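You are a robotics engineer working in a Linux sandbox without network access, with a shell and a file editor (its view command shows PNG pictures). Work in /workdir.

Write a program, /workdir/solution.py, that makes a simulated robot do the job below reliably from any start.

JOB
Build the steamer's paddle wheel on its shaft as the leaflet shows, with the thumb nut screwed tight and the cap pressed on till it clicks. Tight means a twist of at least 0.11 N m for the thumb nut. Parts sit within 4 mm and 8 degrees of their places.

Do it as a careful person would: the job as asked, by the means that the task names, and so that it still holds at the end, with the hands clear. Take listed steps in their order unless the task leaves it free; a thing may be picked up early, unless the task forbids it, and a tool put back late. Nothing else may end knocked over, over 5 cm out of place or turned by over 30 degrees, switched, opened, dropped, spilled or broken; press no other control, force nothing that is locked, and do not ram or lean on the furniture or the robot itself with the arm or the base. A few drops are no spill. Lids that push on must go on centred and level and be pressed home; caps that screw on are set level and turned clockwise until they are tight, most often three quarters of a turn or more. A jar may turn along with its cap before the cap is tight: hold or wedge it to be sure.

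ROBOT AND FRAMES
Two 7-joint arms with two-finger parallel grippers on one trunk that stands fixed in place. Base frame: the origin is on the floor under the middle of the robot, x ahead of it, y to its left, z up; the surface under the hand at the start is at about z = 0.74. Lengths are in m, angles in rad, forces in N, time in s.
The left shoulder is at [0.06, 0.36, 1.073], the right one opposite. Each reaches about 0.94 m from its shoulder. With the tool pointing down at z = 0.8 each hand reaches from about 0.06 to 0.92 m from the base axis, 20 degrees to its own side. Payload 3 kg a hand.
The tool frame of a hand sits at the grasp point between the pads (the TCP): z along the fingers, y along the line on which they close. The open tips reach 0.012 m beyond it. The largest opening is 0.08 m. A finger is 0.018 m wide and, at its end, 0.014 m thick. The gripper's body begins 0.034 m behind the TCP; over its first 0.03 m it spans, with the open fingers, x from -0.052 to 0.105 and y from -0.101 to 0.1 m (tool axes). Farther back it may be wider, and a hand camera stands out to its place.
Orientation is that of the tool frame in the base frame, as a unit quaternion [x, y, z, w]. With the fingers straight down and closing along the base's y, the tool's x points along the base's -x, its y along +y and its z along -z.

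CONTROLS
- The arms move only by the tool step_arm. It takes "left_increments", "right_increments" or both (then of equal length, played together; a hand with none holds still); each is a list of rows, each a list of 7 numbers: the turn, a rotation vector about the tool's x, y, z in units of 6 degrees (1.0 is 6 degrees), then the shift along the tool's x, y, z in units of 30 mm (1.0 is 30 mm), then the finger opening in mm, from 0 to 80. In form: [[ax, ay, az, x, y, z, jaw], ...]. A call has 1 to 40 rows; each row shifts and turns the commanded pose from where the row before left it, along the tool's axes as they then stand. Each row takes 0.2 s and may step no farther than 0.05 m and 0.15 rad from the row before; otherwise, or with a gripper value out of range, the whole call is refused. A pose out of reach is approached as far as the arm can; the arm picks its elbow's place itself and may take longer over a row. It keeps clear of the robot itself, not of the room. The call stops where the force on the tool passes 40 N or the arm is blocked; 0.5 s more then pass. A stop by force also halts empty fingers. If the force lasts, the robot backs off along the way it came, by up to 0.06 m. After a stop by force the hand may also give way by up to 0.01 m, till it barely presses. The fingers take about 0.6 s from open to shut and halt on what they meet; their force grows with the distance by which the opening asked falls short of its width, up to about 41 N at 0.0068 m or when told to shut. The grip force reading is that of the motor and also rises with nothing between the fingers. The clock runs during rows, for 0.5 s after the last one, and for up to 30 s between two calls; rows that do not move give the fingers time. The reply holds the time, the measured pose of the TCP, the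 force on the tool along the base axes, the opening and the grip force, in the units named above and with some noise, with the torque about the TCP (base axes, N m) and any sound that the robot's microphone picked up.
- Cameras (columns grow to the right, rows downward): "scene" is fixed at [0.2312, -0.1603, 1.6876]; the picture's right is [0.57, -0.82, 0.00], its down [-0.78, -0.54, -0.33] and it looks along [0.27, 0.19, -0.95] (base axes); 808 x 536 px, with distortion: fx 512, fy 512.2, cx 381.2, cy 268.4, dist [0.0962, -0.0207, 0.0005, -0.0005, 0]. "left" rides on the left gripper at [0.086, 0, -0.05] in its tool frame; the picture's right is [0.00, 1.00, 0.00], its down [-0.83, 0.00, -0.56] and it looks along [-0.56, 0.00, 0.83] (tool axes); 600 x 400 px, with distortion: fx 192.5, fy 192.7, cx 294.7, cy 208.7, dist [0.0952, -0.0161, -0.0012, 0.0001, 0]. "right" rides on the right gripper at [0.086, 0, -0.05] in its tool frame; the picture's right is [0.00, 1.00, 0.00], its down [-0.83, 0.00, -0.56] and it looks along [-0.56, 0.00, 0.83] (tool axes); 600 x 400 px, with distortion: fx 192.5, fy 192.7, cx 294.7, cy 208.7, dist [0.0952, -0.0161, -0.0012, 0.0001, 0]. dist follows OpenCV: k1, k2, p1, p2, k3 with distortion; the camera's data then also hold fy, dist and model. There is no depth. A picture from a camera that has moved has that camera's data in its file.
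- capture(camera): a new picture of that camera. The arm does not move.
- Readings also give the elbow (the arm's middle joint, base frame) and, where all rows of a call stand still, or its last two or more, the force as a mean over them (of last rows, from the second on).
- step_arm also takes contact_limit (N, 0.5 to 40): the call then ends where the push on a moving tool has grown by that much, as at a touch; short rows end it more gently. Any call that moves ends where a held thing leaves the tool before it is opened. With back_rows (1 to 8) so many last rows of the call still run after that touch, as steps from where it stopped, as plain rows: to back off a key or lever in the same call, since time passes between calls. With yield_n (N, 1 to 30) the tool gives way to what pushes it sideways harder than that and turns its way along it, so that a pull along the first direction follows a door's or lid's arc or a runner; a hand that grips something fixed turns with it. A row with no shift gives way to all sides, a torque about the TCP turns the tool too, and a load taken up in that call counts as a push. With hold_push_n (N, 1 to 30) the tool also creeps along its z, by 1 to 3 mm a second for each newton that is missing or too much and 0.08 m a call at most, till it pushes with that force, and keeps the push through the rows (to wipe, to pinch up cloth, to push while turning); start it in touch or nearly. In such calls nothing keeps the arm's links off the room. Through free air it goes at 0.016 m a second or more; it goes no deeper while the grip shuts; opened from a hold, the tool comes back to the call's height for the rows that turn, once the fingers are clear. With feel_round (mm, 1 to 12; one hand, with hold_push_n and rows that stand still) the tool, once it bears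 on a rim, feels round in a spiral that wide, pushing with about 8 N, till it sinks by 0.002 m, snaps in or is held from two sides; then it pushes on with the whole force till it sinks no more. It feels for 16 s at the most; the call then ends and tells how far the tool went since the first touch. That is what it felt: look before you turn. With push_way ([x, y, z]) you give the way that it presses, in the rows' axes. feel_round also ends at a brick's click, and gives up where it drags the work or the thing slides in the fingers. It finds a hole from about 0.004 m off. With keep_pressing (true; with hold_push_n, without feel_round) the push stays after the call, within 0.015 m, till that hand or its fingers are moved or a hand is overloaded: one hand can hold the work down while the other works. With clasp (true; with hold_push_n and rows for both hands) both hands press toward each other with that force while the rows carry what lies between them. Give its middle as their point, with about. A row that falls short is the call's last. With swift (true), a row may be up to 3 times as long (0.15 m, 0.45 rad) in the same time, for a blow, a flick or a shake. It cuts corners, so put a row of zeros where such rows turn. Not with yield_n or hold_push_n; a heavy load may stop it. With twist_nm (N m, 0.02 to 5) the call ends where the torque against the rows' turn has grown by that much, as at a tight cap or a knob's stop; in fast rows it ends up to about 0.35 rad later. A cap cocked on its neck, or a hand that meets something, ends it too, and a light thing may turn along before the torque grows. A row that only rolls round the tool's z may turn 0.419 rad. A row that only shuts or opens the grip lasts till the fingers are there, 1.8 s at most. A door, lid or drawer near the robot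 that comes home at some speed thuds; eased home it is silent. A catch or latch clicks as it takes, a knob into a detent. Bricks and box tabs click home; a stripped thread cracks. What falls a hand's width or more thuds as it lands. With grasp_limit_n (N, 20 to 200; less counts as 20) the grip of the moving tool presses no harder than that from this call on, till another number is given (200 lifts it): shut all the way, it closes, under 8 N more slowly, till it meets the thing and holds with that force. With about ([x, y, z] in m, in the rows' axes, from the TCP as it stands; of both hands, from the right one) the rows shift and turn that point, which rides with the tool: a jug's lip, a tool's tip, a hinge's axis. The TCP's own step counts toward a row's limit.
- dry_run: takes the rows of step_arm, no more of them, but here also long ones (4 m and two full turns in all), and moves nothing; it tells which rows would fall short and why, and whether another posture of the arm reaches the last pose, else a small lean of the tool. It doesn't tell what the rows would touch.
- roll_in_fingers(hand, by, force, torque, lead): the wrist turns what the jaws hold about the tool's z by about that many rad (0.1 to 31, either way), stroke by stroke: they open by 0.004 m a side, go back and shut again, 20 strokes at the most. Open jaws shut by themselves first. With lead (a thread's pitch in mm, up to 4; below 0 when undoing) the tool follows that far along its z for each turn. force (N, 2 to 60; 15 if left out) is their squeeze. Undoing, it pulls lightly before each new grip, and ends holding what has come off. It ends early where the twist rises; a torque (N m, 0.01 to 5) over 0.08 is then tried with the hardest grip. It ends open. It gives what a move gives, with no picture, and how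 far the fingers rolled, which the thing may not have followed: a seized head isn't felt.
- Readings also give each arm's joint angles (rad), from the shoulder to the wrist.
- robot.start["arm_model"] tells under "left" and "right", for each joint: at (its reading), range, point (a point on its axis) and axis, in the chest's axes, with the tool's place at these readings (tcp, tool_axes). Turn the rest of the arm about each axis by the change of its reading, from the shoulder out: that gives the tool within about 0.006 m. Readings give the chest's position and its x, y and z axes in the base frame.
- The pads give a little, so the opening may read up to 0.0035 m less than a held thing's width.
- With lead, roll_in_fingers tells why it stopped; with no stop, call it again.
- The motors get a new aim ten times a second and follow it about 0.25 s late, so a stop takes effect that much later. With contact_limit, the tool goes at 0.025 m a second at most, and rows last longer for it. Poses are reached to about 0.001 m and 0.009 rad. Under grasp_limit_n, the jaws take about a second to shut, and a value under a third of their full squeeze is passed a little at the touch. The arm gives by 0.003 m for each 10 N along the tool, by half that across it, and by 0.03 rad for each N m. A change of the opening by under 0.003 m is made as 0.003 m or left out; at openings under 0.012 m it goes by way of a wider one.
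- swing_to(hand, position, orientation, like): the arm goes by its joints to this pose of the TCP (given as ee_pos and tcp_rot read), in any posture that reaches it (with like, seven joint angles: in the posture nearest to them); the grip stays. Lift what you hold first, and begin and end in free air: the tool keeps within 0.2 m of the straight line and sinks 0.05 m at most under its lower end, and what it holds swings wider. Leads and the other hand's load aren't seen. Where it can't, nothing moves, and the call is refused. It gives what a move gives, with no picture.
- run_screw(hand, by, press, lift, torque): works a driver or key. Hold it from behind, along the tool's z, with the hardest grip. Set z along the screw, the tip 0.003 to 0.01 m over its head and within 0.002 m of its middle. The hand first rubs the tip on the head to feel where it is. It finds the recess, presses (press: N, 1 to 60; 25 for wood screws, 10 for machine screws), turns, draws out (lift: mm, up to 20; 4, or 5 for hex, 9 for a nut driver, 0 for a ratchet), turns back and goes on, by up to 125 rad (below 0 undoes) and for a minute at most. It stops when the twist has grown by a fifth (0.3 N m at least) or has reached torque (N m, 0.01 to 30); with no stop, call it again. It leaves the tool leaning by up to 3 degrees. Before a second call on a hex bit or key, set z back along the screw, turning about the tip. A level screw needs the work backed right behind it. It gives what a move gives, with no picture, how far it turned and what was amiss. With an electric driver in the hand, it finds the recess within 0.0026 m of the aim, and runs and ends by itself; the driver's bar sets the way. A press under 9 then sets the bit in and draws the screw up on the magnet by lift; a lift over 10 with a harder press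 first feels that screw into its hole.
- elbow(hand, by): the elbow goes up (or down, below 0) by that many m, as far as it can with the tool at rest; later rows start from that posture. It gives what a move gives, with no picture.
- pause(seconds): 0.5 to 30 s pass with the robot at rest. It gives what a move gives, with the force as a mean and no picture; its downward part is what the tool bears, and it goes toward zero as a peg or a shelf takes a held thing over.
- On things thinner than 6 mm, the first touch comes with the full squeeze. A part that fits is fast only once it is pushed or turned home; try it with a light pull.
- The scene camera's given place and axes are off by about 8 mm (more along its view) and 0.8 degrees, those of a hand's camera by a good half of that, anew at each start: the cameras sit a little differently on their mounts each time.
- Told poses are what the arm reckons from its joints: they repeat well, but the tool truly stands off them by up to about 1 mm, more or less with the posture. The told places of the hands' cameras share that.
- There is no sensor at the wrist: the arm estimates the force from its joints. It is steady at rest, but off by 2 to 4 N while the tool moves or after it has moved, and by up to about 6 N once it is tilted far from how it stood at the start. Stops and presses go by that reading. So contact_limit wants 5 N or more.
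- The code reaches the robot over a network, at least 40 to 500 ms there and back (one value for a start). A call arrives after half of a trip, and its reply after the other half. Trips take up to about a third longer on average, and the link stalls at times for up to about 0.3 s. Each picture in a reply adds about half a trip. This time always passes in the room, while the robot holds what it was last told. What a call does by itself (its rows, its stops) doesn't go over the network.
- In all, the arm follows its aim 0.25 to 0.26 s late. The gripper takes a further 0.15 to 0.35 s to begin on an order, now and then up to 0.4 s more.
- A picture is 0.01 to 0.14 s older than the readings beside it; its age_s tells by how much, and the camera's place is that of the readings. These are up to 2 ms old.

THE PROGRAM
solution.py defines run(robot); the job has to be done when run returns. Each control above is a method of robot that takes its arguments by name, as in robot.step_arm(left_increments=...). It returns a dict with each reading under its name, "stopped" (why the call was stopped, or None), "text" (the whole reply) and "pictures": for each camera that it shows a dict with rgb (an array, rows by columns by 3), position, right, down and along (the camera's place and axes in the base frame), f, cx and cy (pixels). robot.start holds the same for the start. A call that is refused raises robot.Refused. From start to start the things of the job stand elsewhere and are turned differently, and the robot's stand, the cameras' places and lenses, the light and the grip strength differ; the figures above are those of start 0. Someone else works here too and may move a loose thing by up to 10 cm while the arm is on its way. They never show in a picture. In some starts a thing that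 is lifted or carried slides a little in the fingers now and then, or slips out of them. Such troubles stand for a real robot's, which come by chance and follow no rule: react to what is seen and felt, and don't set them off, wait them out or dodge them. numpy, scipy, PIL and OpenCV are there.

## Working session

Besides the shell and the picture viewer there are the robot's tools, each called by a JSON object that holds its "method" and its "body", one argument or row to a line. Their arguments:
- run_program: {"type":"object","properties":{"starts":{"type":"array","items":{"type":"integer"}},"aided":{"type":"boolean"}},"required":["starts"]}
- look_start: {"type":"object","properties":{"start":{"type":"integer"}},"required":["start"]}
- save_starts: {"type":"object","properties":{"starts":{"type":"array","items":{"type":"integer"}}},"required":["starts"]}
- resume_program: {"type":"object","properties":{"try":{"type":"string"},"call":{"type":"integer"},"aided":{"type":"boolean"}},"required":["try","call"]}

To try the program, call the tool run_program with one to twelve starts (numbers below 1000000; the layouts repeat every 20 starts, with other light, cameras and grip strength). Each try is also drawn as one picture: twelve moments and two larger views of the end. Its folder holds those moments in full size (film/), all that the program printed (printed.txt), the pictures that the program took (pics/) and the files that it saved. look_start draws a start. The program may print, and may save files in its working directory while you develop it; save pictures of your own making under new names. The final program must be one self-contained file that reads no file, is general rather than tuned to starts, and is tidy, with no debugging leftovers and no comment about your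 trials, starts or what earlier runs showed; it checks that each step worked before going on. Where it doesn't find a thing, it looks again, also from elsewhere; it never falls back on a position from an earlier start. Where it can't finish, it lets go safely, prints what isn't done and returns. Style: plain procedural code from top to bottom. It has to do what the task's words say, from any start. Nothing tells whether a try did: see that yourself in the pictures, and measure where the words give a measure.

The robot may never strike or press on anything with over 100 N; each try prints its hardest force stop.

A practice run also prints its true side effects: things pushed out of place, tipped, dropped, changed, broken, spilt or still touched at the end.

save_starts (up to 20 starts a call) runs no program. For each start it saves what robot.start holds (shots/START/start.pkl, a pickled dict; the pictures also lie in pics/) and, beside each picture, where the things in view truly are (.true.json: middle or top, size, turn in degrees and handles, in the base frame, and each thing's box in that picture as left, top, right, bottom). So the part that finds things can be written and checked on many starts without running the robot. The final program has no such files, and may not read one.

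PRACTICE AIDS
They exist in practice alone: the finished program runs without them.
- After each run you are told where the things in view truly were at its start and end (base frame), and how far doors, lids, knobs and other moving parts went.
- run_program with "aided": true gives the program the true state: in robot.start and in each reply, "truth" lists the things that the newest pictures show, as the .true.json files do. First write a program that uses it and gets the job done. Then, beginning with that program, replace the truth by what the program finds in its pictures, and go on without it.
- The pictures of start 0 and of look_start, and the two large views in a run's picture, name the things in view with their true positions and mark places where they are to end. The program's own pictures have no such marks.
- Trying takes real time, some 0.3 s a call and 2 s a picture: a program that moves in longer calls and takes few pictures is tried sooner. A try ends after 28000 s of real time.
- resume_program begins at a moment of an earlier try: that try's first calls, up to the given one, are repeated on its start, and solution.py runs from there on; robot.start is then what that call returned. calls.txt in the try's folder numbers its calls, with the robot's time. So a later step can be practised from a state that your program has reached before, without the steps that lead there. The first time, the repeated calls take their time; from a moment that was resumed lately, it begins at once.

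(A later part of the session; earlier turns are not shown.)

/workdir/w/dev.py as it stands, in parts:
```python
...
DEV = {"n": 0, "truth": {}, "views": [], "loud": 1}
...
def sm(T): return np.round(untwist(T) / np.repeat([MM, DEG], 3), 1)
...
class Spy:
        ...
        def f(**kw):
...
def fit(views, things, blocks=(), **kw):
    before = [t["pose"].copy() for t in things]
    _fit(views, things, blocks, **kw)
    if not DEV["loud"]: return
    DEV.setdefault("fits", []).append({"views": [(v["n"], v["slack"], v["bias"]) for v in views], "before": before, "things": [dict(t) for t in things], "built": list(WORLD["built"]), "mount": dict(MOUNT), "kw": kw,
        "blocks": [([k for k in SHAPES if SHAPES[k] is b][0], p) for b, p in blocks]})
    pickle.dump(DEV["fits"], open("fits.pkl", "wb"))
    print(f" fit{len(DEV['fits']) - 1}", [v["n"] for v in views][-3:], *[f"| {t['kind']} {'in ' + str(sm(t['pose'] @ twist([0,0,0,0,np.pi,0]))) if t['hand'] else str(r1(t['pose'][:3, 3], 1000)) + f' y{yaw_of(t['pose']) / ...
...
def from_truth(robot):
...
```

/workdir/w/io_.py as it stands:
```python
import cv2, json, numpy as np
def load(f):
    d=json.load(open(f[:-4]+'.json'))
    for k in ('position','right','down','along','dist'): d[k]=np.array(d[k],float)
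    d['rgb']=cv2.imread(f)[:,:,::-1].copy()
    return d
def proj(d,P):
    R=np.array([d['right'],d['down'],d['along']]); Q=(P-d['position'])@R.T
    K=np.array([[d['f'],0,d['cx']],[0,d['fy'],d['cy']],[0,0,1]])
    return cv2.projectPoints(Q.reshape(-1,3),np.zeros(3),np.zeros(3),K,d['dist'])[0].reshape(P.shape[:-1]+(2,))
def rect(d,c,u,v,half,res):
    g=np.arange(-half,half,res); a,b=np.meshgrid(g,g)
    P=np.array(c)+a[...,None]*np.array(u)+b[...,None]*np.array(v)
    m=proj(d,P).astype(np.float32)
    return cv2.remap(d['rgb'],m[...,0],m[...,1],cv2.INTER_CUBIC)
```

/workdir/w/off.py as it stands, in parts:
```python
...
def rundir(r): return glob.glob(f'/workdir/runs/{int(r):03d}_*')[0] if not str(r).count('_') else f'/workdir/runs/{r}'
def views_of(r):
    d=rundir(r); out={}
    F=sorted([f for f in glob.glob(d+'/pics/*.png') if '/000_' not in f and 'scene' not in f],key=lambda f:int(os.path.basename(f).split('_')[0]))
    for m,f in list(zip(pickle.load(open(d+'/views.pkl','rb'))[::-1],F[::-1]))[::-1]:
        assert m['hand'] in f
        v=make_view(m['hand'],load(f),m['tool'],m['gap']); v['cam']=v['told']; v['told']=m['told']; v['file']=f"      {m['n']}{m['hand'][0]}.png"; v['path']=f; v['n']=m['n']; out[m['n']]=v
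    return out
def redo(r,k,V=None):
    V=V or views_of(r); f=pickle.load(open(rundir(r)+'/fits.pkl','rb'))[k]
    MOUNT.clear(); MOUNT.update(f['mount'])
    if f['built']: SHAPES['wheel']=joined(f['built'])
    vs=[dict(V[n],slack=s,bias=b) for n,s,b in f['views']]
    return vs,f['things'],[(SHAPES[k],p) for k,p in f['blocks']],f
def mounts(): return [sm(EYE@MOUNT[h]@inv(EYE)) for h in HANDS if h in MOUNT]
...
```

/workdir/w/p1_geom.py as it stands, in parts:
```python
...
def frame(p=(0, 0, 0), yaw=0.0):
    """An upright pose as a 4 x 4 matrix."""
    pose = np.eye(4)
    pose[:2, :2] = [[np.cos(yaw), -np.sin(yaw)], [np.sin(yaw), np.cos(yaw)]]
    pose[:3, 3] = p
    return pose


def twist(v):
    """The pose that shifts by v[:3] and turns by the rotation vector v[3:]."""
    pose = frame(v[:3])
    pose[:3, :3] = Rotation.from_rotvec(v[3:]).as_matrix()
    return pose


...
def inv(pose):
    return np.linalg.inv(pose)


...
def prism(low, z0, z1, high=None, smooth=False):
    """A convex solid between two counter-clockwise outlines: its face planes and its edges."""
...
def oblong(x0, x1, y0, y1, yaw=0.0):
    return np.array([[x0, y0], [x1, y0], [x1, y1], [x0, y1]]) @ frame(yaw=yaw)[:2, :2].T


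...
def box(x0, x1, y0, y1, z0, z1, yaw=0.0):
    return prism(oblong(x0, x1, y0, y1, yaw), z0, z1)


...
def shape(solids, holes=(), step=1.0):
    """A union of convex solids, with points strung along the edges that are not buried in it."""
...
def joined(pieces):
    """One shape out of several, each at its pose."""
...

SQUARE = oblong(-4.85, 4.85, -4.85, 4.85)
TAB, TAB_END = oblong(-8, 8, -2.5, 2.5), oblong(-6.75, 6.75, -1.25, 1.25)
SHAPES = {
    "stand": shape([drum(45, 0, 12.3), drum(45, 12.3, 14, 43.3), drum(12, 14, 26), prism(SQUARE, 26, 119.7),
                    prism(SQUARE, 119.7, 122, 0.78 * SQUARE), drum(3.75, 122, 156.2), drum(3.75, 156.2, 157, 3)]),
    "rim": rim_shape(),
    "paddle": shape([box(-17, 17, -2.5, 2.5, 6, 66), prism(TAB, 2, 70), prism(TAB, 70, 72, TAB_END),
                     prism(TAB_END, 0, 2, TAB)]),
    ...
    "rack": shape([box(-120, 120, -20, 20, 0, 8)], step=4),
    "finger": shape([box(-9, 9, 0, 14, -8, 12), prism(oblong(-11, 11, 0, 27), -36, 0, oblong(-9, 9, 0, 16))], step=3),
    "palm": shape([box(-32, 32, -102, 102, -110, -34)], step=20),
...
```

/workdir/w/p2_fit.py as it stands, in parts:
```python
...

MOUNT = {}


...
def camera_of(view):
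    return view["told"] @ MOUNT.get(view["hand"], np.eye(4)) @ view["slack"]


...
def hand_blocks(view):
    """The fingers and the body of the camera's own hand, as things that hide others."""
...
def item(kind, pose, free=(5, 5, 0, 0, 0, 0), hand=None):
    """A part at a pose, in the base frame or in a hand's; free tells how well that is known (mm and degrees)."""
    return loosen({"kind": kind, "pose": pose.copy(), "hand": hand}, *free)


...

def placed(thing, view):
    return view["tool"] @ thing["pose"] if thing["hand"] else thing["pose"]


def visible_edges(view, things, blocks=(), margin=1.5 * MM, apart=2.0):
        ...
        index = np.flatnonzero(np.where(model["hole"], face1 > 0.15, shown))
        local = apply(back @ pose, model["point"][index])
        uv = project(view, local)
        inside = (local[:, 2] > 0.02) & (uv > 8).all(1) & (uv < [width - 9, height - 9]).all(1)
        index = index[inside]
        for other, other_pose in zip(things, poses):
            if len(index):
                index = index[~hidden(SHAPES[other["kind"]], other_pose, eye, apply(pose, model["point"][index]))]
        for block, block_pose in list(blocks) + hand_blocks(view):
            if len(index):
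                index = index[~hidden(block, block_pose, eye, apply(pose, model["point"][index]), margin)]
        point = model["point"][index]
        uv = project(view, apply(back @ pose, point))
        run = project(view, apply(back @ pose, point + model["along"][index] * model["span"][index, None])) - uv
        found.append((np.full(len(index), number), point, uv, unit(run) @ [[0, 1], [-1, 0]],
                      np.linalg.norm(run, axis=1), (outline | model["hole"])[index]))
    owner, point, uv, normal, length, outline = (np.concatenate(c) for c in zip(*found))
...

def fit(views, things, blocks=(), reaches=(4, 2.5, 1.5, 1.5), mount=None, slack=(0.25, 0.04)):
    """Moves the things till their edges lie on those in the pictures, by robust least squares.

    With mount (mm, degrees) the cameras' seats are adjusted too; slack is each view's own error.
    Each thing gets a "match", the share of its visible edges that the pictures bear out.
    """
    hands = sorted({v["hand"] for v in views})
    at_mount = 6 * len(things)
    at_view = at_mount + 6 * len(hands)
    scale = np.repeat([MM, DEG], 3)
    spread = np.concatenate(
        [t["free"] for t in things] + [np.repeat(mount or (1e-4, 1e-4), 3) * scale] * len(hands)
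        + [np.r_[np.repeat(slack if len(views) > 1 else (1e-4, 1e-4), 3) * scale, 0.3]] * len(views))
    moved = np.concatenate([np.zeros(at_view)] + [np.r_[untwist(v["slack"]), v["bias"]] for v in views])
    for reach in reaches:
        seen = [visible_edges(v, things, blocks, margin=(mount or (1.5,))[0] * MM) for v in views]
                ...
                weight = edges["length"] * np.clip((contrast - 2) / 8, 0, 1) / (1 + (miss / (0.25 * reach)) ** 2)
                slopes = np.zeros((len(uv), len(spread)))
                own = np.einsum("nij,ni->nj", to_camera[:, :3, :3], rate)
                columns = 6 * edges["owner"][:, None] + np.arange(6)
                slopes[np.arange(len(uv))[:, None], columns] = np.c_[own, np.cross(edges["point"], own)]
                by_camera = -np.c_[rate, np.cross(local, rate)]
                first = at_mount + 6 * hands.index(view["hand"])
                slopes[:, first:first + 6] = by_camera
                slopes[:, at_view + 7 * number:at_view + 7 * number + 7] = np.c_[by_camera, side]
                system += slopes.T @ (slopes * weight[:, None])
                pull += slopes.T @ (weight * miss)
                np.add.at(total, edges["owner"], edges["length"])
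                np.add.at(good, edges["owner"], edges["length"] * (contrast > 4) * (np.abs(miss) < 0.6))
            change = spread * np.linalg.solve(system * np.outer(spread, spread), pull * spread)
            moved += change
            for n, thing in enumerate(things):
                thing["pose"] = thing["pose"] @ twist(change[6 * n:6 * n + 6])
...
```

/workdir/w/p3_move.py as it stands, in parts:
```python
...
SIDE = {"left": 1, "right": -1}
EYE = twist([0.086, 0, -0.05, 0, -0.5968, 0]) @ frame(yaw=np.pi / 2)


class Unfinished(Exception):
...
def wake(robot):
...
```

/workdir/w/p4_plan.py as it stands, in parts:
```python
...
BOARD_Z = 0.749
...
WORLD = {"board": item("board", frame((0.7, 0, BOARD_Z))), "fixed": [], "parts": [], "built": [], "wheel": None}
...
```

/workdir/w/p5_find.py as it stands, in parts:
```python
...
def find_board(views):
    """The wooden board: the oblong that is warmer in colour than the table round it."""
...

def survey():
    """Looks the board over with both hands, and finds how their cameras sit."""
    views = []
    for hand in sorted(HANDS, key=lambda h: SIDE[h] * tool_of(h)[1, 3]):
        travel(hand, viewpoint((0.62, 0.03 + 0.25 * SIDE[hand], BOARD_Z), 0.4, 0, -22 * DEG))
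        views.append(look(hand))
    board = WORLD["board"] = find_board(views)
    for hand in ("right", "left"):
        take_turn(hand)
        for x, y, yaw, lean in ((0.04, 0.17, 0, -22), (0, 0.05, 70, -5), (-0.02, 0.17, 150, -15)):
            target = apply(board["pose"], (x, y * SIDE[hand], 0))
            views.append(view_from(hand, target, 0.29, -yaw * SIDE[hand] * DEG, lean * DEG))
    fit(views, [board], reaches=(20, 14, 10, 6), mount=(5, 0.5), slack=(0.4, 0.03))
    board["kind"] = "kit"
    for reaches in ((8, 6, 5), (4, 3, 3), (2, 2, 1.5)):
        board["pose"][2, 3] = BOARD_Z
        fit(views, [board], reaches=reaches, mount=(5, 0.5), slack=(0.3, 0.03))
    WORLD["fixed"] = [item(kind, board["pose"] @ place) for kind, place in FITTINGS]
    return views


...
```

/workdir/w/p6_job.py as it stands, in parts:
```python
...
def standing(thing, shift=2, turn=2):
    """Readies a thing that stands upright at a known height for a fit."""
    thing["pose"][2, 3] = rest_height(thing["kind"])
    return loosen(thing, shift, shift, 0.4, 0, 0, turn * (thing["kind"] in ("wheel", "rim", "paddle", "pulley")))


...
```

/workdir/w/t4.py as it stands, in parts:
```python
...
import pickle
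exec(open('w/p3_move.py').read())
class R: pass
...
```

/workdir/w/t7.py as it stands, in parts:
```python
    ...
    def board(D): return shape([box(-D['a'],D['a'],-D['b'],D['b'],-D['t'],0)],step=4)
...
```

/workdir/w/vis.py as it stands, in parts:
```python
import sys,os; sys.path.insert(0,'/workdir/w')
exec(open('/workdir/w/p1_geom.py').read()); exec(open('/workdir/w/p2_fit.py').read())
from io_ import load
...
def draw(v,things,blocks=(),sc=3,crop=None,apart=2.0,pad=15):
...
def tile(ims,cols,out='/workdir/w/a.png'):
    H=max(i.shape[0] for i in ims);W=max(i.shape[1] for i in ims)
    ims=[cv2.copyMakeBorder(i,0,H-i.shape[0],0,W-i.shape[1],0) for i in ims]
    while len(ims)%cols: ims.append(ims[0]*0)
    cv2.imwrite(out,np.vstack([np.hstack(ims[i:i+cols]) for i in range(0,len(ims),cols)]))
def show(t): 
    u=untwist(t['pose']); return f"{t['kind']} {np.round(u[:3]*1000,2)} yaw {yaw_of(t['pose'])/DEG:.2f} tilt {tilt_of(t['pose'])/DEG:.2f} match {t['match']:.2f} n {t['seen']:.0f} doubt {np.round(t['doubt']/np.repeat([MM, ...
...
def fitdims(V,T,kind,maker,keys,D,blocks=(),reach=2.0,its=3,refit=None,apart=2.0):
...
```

View /workdir/runs/011_start0/film.png

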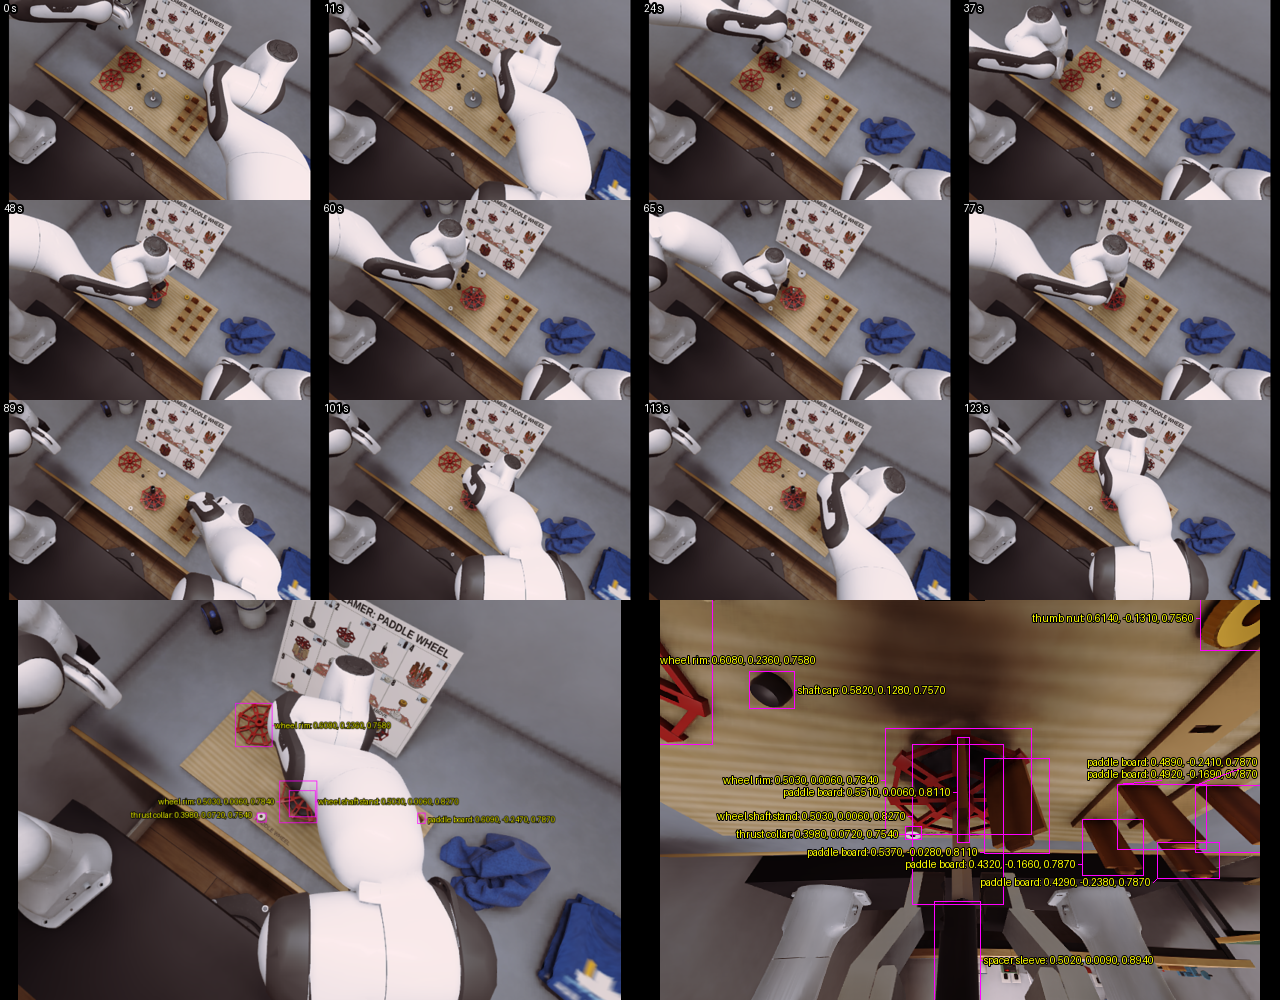

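```bash
cd /workdir/w; cat > t19.py <<'E'
from off import *
V=views_of(11); f=pickle.load(open(rundir(11)+'/fits.pkl','rb'))[-1]; MOUNT.update(f['mount'])
print(sorted(V),[round(V[n]['gap']*1000,1) for n in sorted(V)])
ims=[]
for n in (11,14,50,70):
    v=V[n]; h=v['gap']/2
    T=[item('finger',frame(yaw=t)@frame((0,h,0)),hand=v['hand']) for t in (0,np.pi)]
    vv=dict(v); 
    hb=hand_blocks; hand_blocks=lambda v:[]
    ims.append(draw(vv,T,sc=2.4,crop=(150,170,450,400),apart=0)); hand_blocks=hb
tile(ims,2)
E
python3 t19.py
```

```text
[3, 6, 11, 14, 17, 22, 25, 28, 31, 34, 40, 42, 46, 50, 53, 59, 61, 65, 70, 73, 79, 81, 85, 89, 92, 98, 100, 104] [80.0, 80.0, 80.0, 80.0, 80.0, 80.0, 80.0, 80.0, 36.8, 36.8, 25.0, 25.0, 36.8, 33.9, 33.9, 21.1, 21.1, 34.2, 17.3, 17.3, 4.5, 4.5, 16.6, 16.6, 16.6, 4.5, 4.5, 16.6]
```

View /workdir/w/a.png

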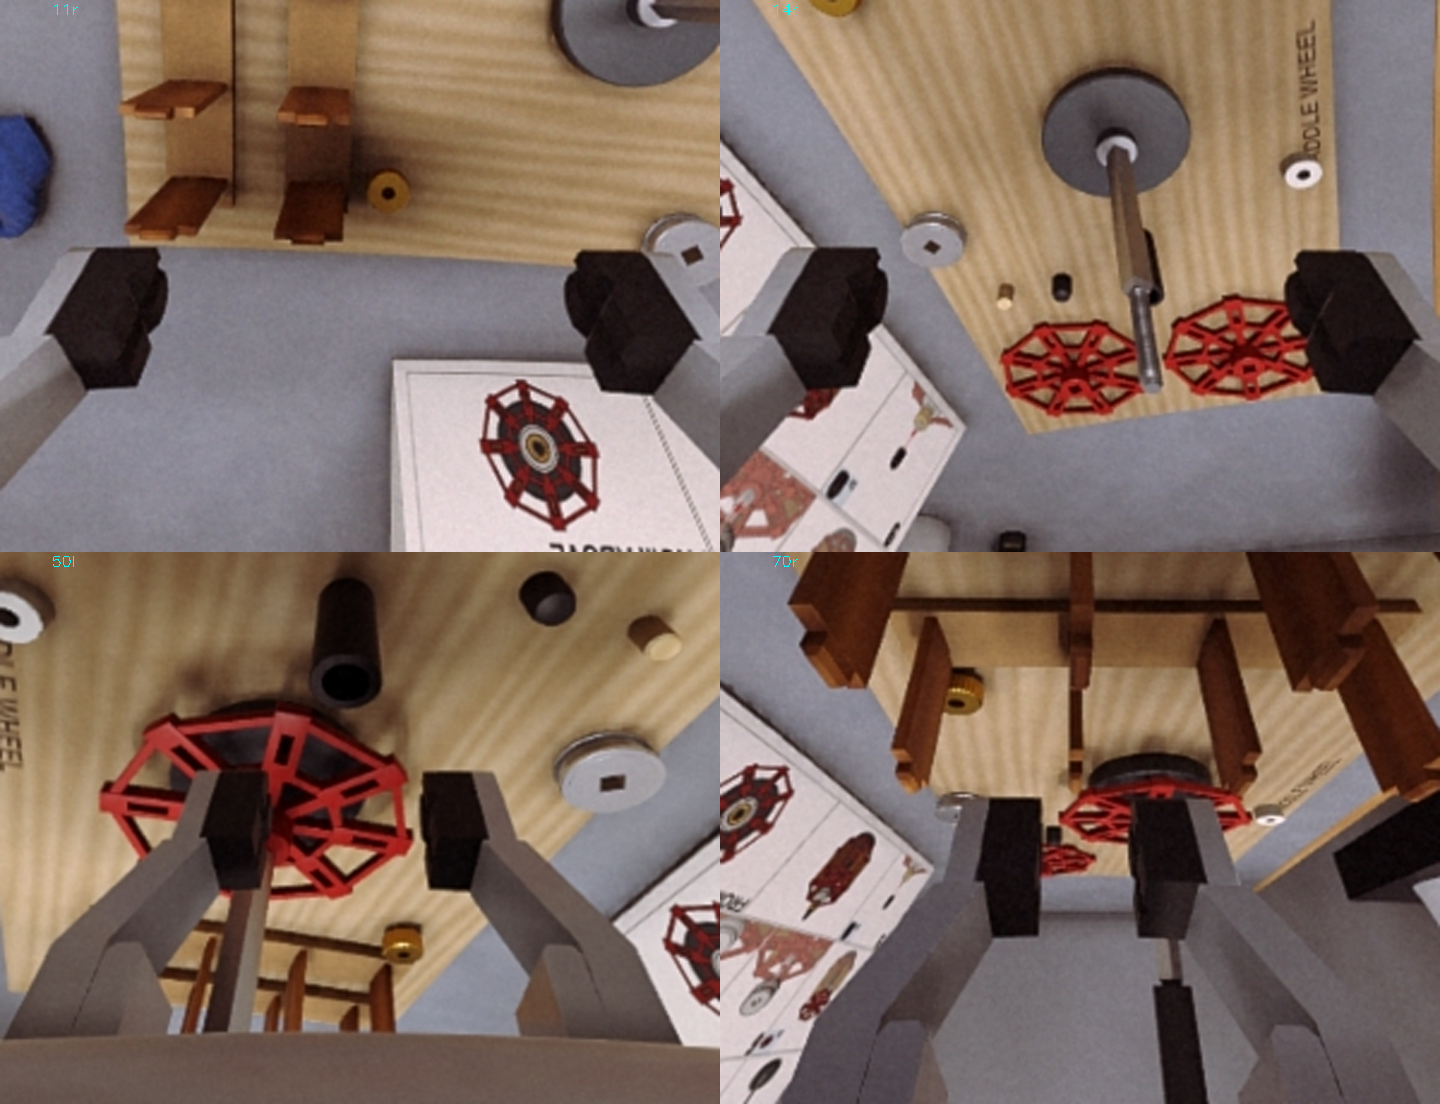

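```bash
cd /workdir/w; cat > t19.py <<'E'
import off
from off import *
off.hand_blocks=lambda v:[]
V=views_of(11); f=pickle.load(open(rundir(11)+'/fits.pkl','rb'))[-1]; MOUNT.update(f['mount'])
def tips(v):
    h=v['gap']/2
    return [item('tip',frame(yaw=t)@frame((0,h,0)),(0,)*6,hand=v['hand']) for t in (0,np.pi)]
def mk(D): return shape([box(-D['x'],D['x'],D['y0'],D['y1'],D['z0'],D['z1'])],step=0.5)
F=sorted(glob.glob('/workdir/runs/007_start3/pics/*_left.png'))[1:]
for hand,ns in (('right',(3,11,14,17,70,73,89,92,104)),('left',(6,22,25,28,31,34,46,50,53,65))):
    D=dict(x=8.75,y0=1,y1=9,z0=-6,z1=12); SHAPES['tip']=mk(D)
    vs=[V[n] for n in ns]
    fitdims(vs,[tips(v) for v in vs],'tip',mk,list(D),D,reach=4,its=2,apart=1)
    fitdims(vs,[tips(v) for v in vs],'tip',mk,list(D),D,reach=2,its=2,apart=1)
    if hand=='right': ims=[draw(V[n],tips(V[n]),sc=4,crop=(150,250,450,350),apart=0) for n in (11,89)]
    else: ims+=[draw(V[n],tips(V[n]),sc=4,crop=(150,250,450,350),apart=0) for n in (22,50)]
tile(ims,1)
E
python3 t19.py
```

```text
{'x': 9.2, 'y0': 0.23, 'y1': 8.92, 'z0': -6.56, 'z1': 10.91} mad 1.381
{'x': 9.12, 'y0': 0.08, 'y1': 8.91, 'z0': -6.6, 'z1': 10.64} mad 0.79
{'x': 9.14, 'y0': 0.07, 'y1': 8.92, 'z0': -6.59, 'z1': 10.63} mad 0.657
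{'x': 9.15, 'y0': 0.07, 'y1': 8.92, 'z0': -6.59, 'z1': 10.62} mad 0.654
{'x': 8.82, 'y0': 0.68, 'y1': 8.82, 'z0': -7.29, 'z1': 11.55} mad 1.764
{'x': 8.64, 'y0': 0.57, 'y1': 8.97, 'z0': -7.39, 'z1': 11.4} mad 1.38
{'x': 8.58, 'y0': 0.67, 'y1': 8.98, 'z0': -7.44, 'z1': 11.34} mad 0.553
{'x': 8.6, 'y0': 0.76, 'y1': 8.97, 'z0': -7.43, 'z1': 11.23} mad 0.473
```

View /workdir/w/a.png

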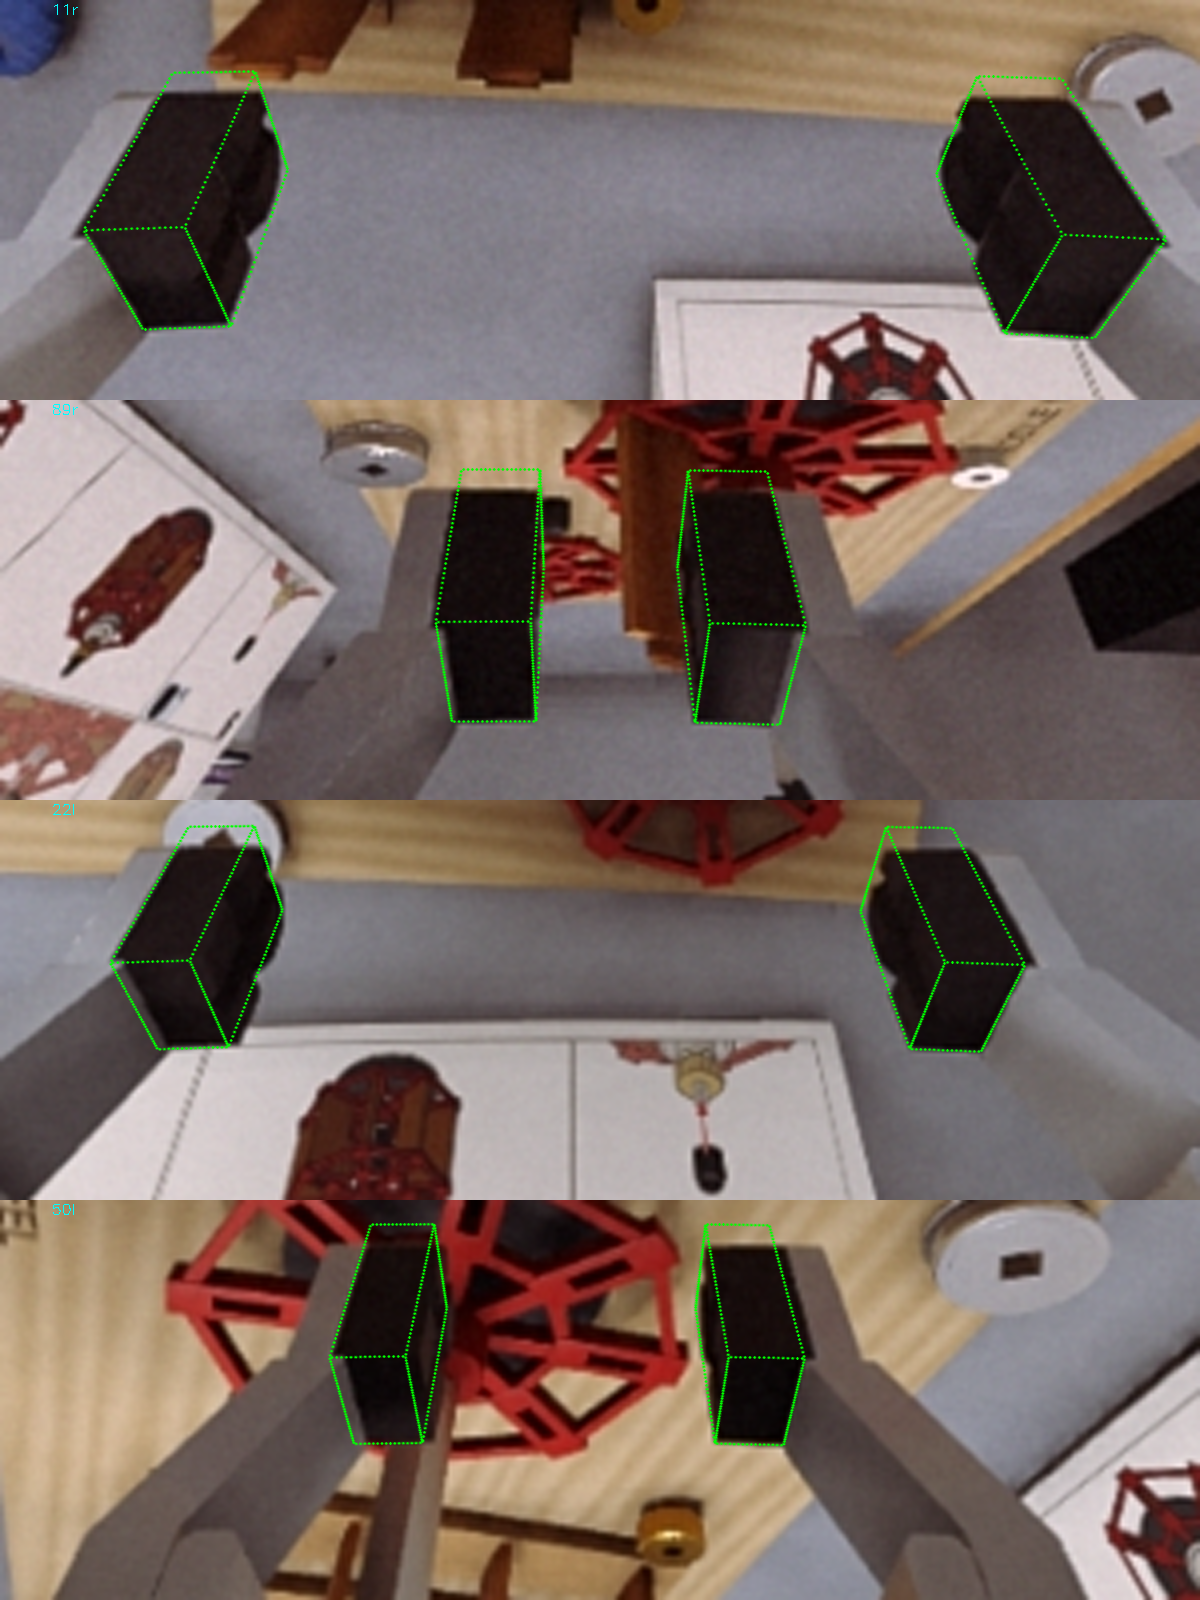

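```bash
cd /workdir/w; cat > t19.py <<'E'
import off
from off import *
off.hand_blocks=lambda v:[]
V=views_of(11); f=pickle.load(open(rundir(11)+'/fits.pkl','rb'))[-1]; MOUNT.update(f['mount'])
def tips(v):
    h=v['gap']/2
    return [item('tip',frame(yaw=t)@frame((0,h,0)),(0,)*6,hand=v['hand']) for t in (0,np.pi)]
def mk(D):
    m=shape([prism(oblong(-D['x'],D['x'],D['y0'],D['y1']),D['z0'],D['z1'],oblong(-D['x'],D['x'],D['y0'],D['y2']))],step=0.5)
    p=m['point']*1000
    keep=(np.abs(m['along'][:,1])>.9)|((np.abs(m['along'][:,2])>.9)&(p[:,1]>5))|((np.abs(m['along'][:,0])>.9)&(p[:,2]<0)&(p[:,1]<5))
    return {k:(a[keep] if len(a)==len(keep) else a) for k,a in m.items()}
for hand,ns in (('right',(3,11,14,17,70,73,89,92,104)),('left',(6,22,25,28,31,34,46,50,53,65))):
    D=dict(x=8.75,y0=1,y1=9.3,y2=8.9,z0=-7,z1=8.3); SHAPES['tip']=mk(D)
    vs=[V[n] for n in ns]
    fitdims(vs,[tips(v) for v in vs],'tip',mk,list(D),D,reach=3,its=2,apart=1)
    fitdims(vs,[tips(v) for v in vs],'tip',mk,list(D),D,reach=2,its=2,apart=1)
    if hand=='right': ims=[draw(V[n],tips(V[n]),sc=4,crop=(150,260,450,345),apart=0) for n in (11,89)]
    else: ims+=[draw(V[n],tips(V[n]),sc=4,crop=(150,260,450,345),apart=0) for n in (22,50)]
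    # free pose of the pair, per view
    for v in vs:
        h=v['gap']/2; SHAPES['pair']=joined([('tip',frame(yaw=t)@frame((0,h,0))) for t in (0,np.pi)])
        t=item('pair',frame(),(2,2,2,0,0,0.5),hand=hand); fit([v],[t],reaches=(3,2,2)); print('   ',v['n'],round(v['gap']*1000,1),sm(t['pose']),round(t['match'],2))
tile(ims,1)
E
python3 t19.py
```

```text
{'x': 8.61, 'y0': 0.33, 'y1': 9.37, 'y2': 9.29, 'z0': -6.89, 'z1': 8.44} mad 0.463
{'x': 8.62, 'y0': -0.26, 'y1': 9.35, 'y2': 9.32, 'z0': -6.87, 'z1': 8.43} mad 0.388
{'x': 8.63, 'y0': -0.34, 'y1': 9.35, 'y2': 9.32, 'z0': -6.86, 'z1': 8.42} mad 0.352
{'x': 8.63, 'y0': -0.36, 'y1': 9.35, 'y2': 9.32, 'z0': -6.86, 'z1': 8.42} mad 0.354
    3 80.0 [ 0.13 -0.23 -0.08 -0.    0.    0.05] 0.77
    11 80.0 [ 0.17 -0.24 -0.08 -0.   -0.    0.08] 0.77
    14 80.0 [ 0.14 -0.22 -0.1  -0.    0.    0.03] 0.8
    17 80.0 [ 0.1  -0.14 -0.09 -0.    0.    0.1 ] 0.69
    70 17.3 [ 0.27 -0.19 -0.18  0.   -0.    0.05] 0.78
    73 17.3 [ 0.04 -0.13 -0.01  0.   -0.   -0.05] 0.81
    89 16.6 [ 0.12 -0.17 -0.11  0.   -0.    0.19] 0.79
    92 16.6 [ 0.27 -0.15 -0.16  0.   -0.   -0.15] 0.77
    104 16.6 [ 0.45 -0.2  -0.19  0.   -0.   -0.09] 0.79
{'x': 8.77, 'y0': 0.44, 'y1': 8.94, 'y2': 8.78, 'z0': -7.35, 'z1': 7.76} mad 0.869
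{'x': 8.79, 'y0': -0.35, 'y1': 8.89, 'y2': 8.8, 'z0': -7.33, 'z1': 7.73} mad 0.338
{'x': 8.79, 'y0': -0.79, 'y1': 8.84, 'y2': 8.75, 'z0': -7.33, 'z1': 7.72} mad 0.242
{'x': 8.79, 'y0': -0.86, 'y1': 8.84, 'y2': 8.75, 'z0': -7.32, 'z1': 7.72} mad 0.201
    6 80.0 [ 1.37  0.74 -0.88 -0.    0.    0.18] 0.69
    22 80.0 [ 1.35  0.71 -0.91 -0.    0.    0.11] 0.68
    25 80.0 [ 1.38  0.76 -0.86 -0.    0.    0.17] 0.69
    28 80.0 [ 1.37  0.81 -0.87 -0.    0.    0.21] 0.77
    31 36.8 [ 1.95  0.68 -1.27 -0.    0.    0.02] 0.68
    34 36.8 [ 1.69  0.78 -0.99 -0.    0.    0.32] 0.53
    46 36.8 [ 0.07  0.02 -0.05 -0.    0.    0.02] 0.7
    50 33.9 [ 2.04  0.72 -1.35 -0.    0.   -0.03] 0.73
    53 33.9 [ 1.87  0.74 -1.26  0.    0.   -0.05] 0.69
    65 34.2 [ 1.43  0.48 -0.96 -0.    0.    0.04] 0.63
```

View /workdir/w/a.png

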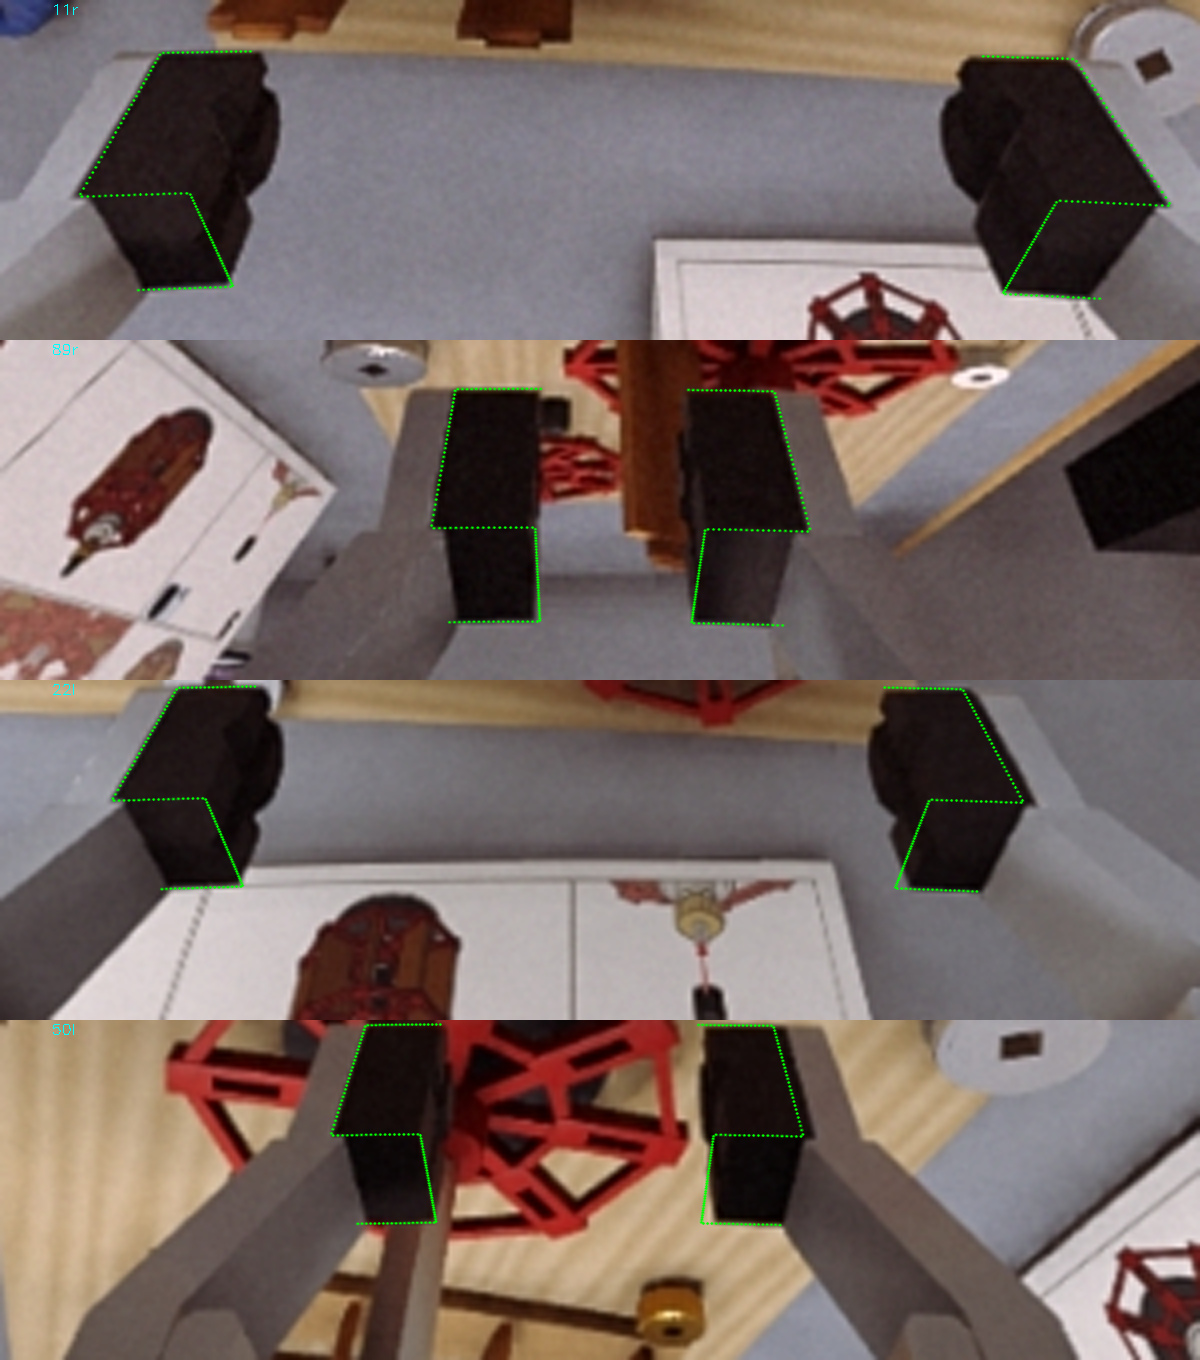

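```bash
cd /workdir; python3 - <<'E'
s=open('w/p1_geom.py').read()
s=s.replace('''SQUARE = oblong(''','''def pad_shape():
    """A fingertip's black pad, without the edges that its rubber bumps and the finger break."""
    pad = box(-8.65, 8.65, 0, 9.35, -6.9, 8.4)
    pad["edges"] = [e for e in pad["edges"] if e[0][1] != e[1][1] or (e[0][1] > 0 and e[0][2] != e[1][2])]
    return shape([pad], step=0.5)


SQUARE = oblong(''')
s=s.replace('''    "finger": shape([box(-9, 9, 0, 14, -8, 12), prism(oblong(-11, 11, 0, 27), -36, 0, oblong(-9, 9, 0, 16))], step=3),''','''    "pad": pad_shape(),
    "finger": shape([box(-9, 9, 0, 14, -8, 9), prism(oblong(-11, 11, 0, 27), -36, 0, oblong(-9, 9, 0, 16))], step=3),''')
open('w/p1_geom.py','w').write(s)
s=open('w/p2_fit.py').read()
s=s.replace('''MOUNT = {}
''','''EYE = twist([0.086, 0, -0.05, 0, -0.5968, 0]) @ frame(yaw=np.pi / 2)
MOUNT = {}
''')
s=s.replace('''def placed(thing, view):
    return view["tool"] @ thing["pose"] if thing["hand"] else thing["pose"]''','''def placed(thing, view):
    if not thing["hand"]:
        return thing["pose"]
    return camera_of(view) @ inv(EYE @ MOUNT.get(view["hand"], np.eye(4))) @ thing["pose"]''')
s=s.replace('''list(blocks) + hand_blocks(view):''','''list(blocks) + hand_blocks(view) * (thing["kind"] != "pad"):''')
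s=s.replace('''                slopes[:, at_view + 7 * number:at_view + 7 * number + 7] = np.c_[by_camera, side]''','''                slopes[:, at_view + 7 * number:at_view + 7 * number + 7] = np.c_[by_camera * ~held[edges["owner"]], side]''')
s=s.replace('''    at_mount = 6 * len(things)''','''    held = np.array([[bool(t["hand"])] for t in things])
    at_mount = 6 * len(things)''')
s=s.replace('slack=(0.25, 0.04)','slack=(0.1, 0.02)')
open('w/p2_fit.py','w').write(s)
s=open('w/p3_move.py').read()
s=s.replace('''EYE = twist([0.086, 0, -0.05, 0, -0.5968, 0]) @ frame(yaw=np.pi / 2)
''','')
open('w/p3_move.py','w').write(s)
s=open('w/p5_find.py').read()
a=s.index('    fit(views, [board], reaches=(20, 14, 10, 6)'); b=s.index('    WORLD["fixed"]')
s=s[:a]+'    calibrate(views, board)\n'+s[b:]
s=s.replace('''def survey():''','''def calibrate(views, board):
    """Finds how each camera sits on its hand, from the board with its racked paddles and from the open fingertips."""
    fit(views, [board], reaches=(20, 14, 10, 6), mount=(5, 0.5), slack=(0.4, 0.03))
    board["kind"] = "kit"
    pads = [item("pad", frame(yaw=turn) @ frame((0, 0.04, 0)), (0,) * 6, "each") for turn in (0, np.pi)]
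    for reaches, marks in (((8, 6, 5, 4, 3), []), ((5, 4, 3), pads), ((2, 2, 1.5), pads)):
        board["pose"][2, 3] = BOARD_Z
        fit(views, [board] + marks, reaches=reaches, mount=(5, 0.5), slack=(0.5, 0.05))


def survey():''')
open('w/p5_find.py','w').write(s)
E
cat > w/m2.py <<'E'

def run(robot):
    wake(Spy(robot)); DEV['loud']=0
    views=survey(); from_truth(robot)
E
cat > w/t20.py <<'E'
from off import *
VV=views_of(11); V=[VV[n] for n in sorted(VV)[:8]]
b=find_board([dict(v) for v in V[:2]]); calibrate(V,b); print(show(b),mounts())
for v in V: print(v['hand'],sm(v['slack']),round(v['bias'],2))
M=dict(MOUNT)
for k in (5,8,10,13,15,18,23):
    vs,T,B,f=redo(11,k,VV); MOUNT.update(M); vs=[dict(v,slack=np.eye(4)) for v in vs]
    for t in T:
        if not t['hand']: standing(t)
    fit(vs,T,B); print(k,[show(t)[:72] for t in T])
E
cd w; python3 t20.py
```

```text
kit [521.16  19.31 748.79] yaw -2.86 tilt 0.00 match 0.86 n 11911 doubt [0.2  0.2  0.17 0.   0.   0.03] [array([-0.58,  0.81, -8.08,  0.32, -0.27,  0.1 ]), array([-5.69, -3.49,  2.73,  0.25, -0.04, -0.16])]
right [-0.53  0.15  0.47 -0.02 -0.11  0.01] 0.17
left [ 0.78  0.27 -0.57 -0.02  0.01  0.03] -0.01
right [-0.26 -0.28  0.2  -0.04 -0.08  0.  ] 0.11
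right [-0.19 -0.36  0.21  0.01  0.04 -0.04] 0.09
right [ 0.28 -0.01 -0.14  0.07  0.13  0.  ] 0.16
left [ 0.53 -0.15 -0.54  0.02 -0.    0.01] -0.05
left [ 0.1  -0.06 -0.13 -0.03  0.01 -0.03] -0.02
left [ 0.12  0.15 -0.28  0.02  0.04  0.04] -0.04
5 ['rim [464.96 250.32 750.01] yaw -92.91 tilt 0.00 match 0.88 n 3390 doubt ']
8 ['wheel [502.11   2.27 749.18] yaw -44.34 tilt 0.00 match 0.69 n 536 doubt', 'rim [-0.75  0.08 19.99] yaw -147.57 tilt 179.83 match 0.84 n 6590 doubt ']
10 ['sleeve [513.72 102.21 748.98] yaw 153.00 tilt 0.00 match 0.95 n 234 doub']
13 ['wheel [502.1    4.83 749.66] yaw -44.81 tilt 0.00 match 0.82 n 4014 doub', 'sleeve [-1.    0.41 49.59] yaw -48.05 tilt 179.35 match 0.72 n 508 doubt']
15 ['paddle [ 548.38 -243.72  751.16] yaw 87.29 tilt 0.00 match 0.90 n 297 do']
18 ['wheel [502.84   5.35 750.09] yaw -44.91 tilt 0.00 match 0.85 n 5313 doub', 'paddle [20.26 -0.05 60.2 ] yaw -0.67 tilt 161.86 match 0.90 n 676 doubt ']
23 ['wheel [502.62   5.79 749.93] yaw -44.59 tilt 0.00 match 0.81 n 4979 doub', 'paddle [19.25  0.01 60.28] yaw -0.59 tilt 161.86 match 0.85 n 692 doubt ']
```

```bash
cd /workdir/w; cat > t21.py <<'E'
from off import *
VV=views_of(11); V=[VV[n] for n in sorted(VV)[:8]]
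b=find_board([dict(v) for v in V[:2]]); calibrate(V,b); M=dict(MOUNT); ims=[]
for k in (8,13):
    vs,T,B,f=redo(11,k,VV); MOUNT.update(M); vs=[dict(v,slack=np.eye(4)) for v in vs]
    T[0]['pose'][:2,3]=(.5025,.0045); standing(T[0])
    fit(vs,T,B); print(k,[show(t)[:72] for t in T])
    ims+=[draw(v,T,B,sc=2.4,crop=(220,0,370,330)) for v in vs]
tile(ims,4)
E
python3 t21.py
```

```text
8 ['wheel [502.11   2.3  749.19] yaw -44.36 tilt 0.00 match 0.69 n 535 doubt', 'rim [-0.75  0.08 19.99] yaw -147.57 tilt 179.83 match 0.84 n 6590 doubt ']
13 ['wheel [502.1    4.83 749.67] yaw -44.81 tilt 0.00 match 0.82 n 4014 doub', 'sleeve [-1.    0.41 49.59] yaw -48.05 tilt 179.35 match 0.72 n 508 doubt']
```

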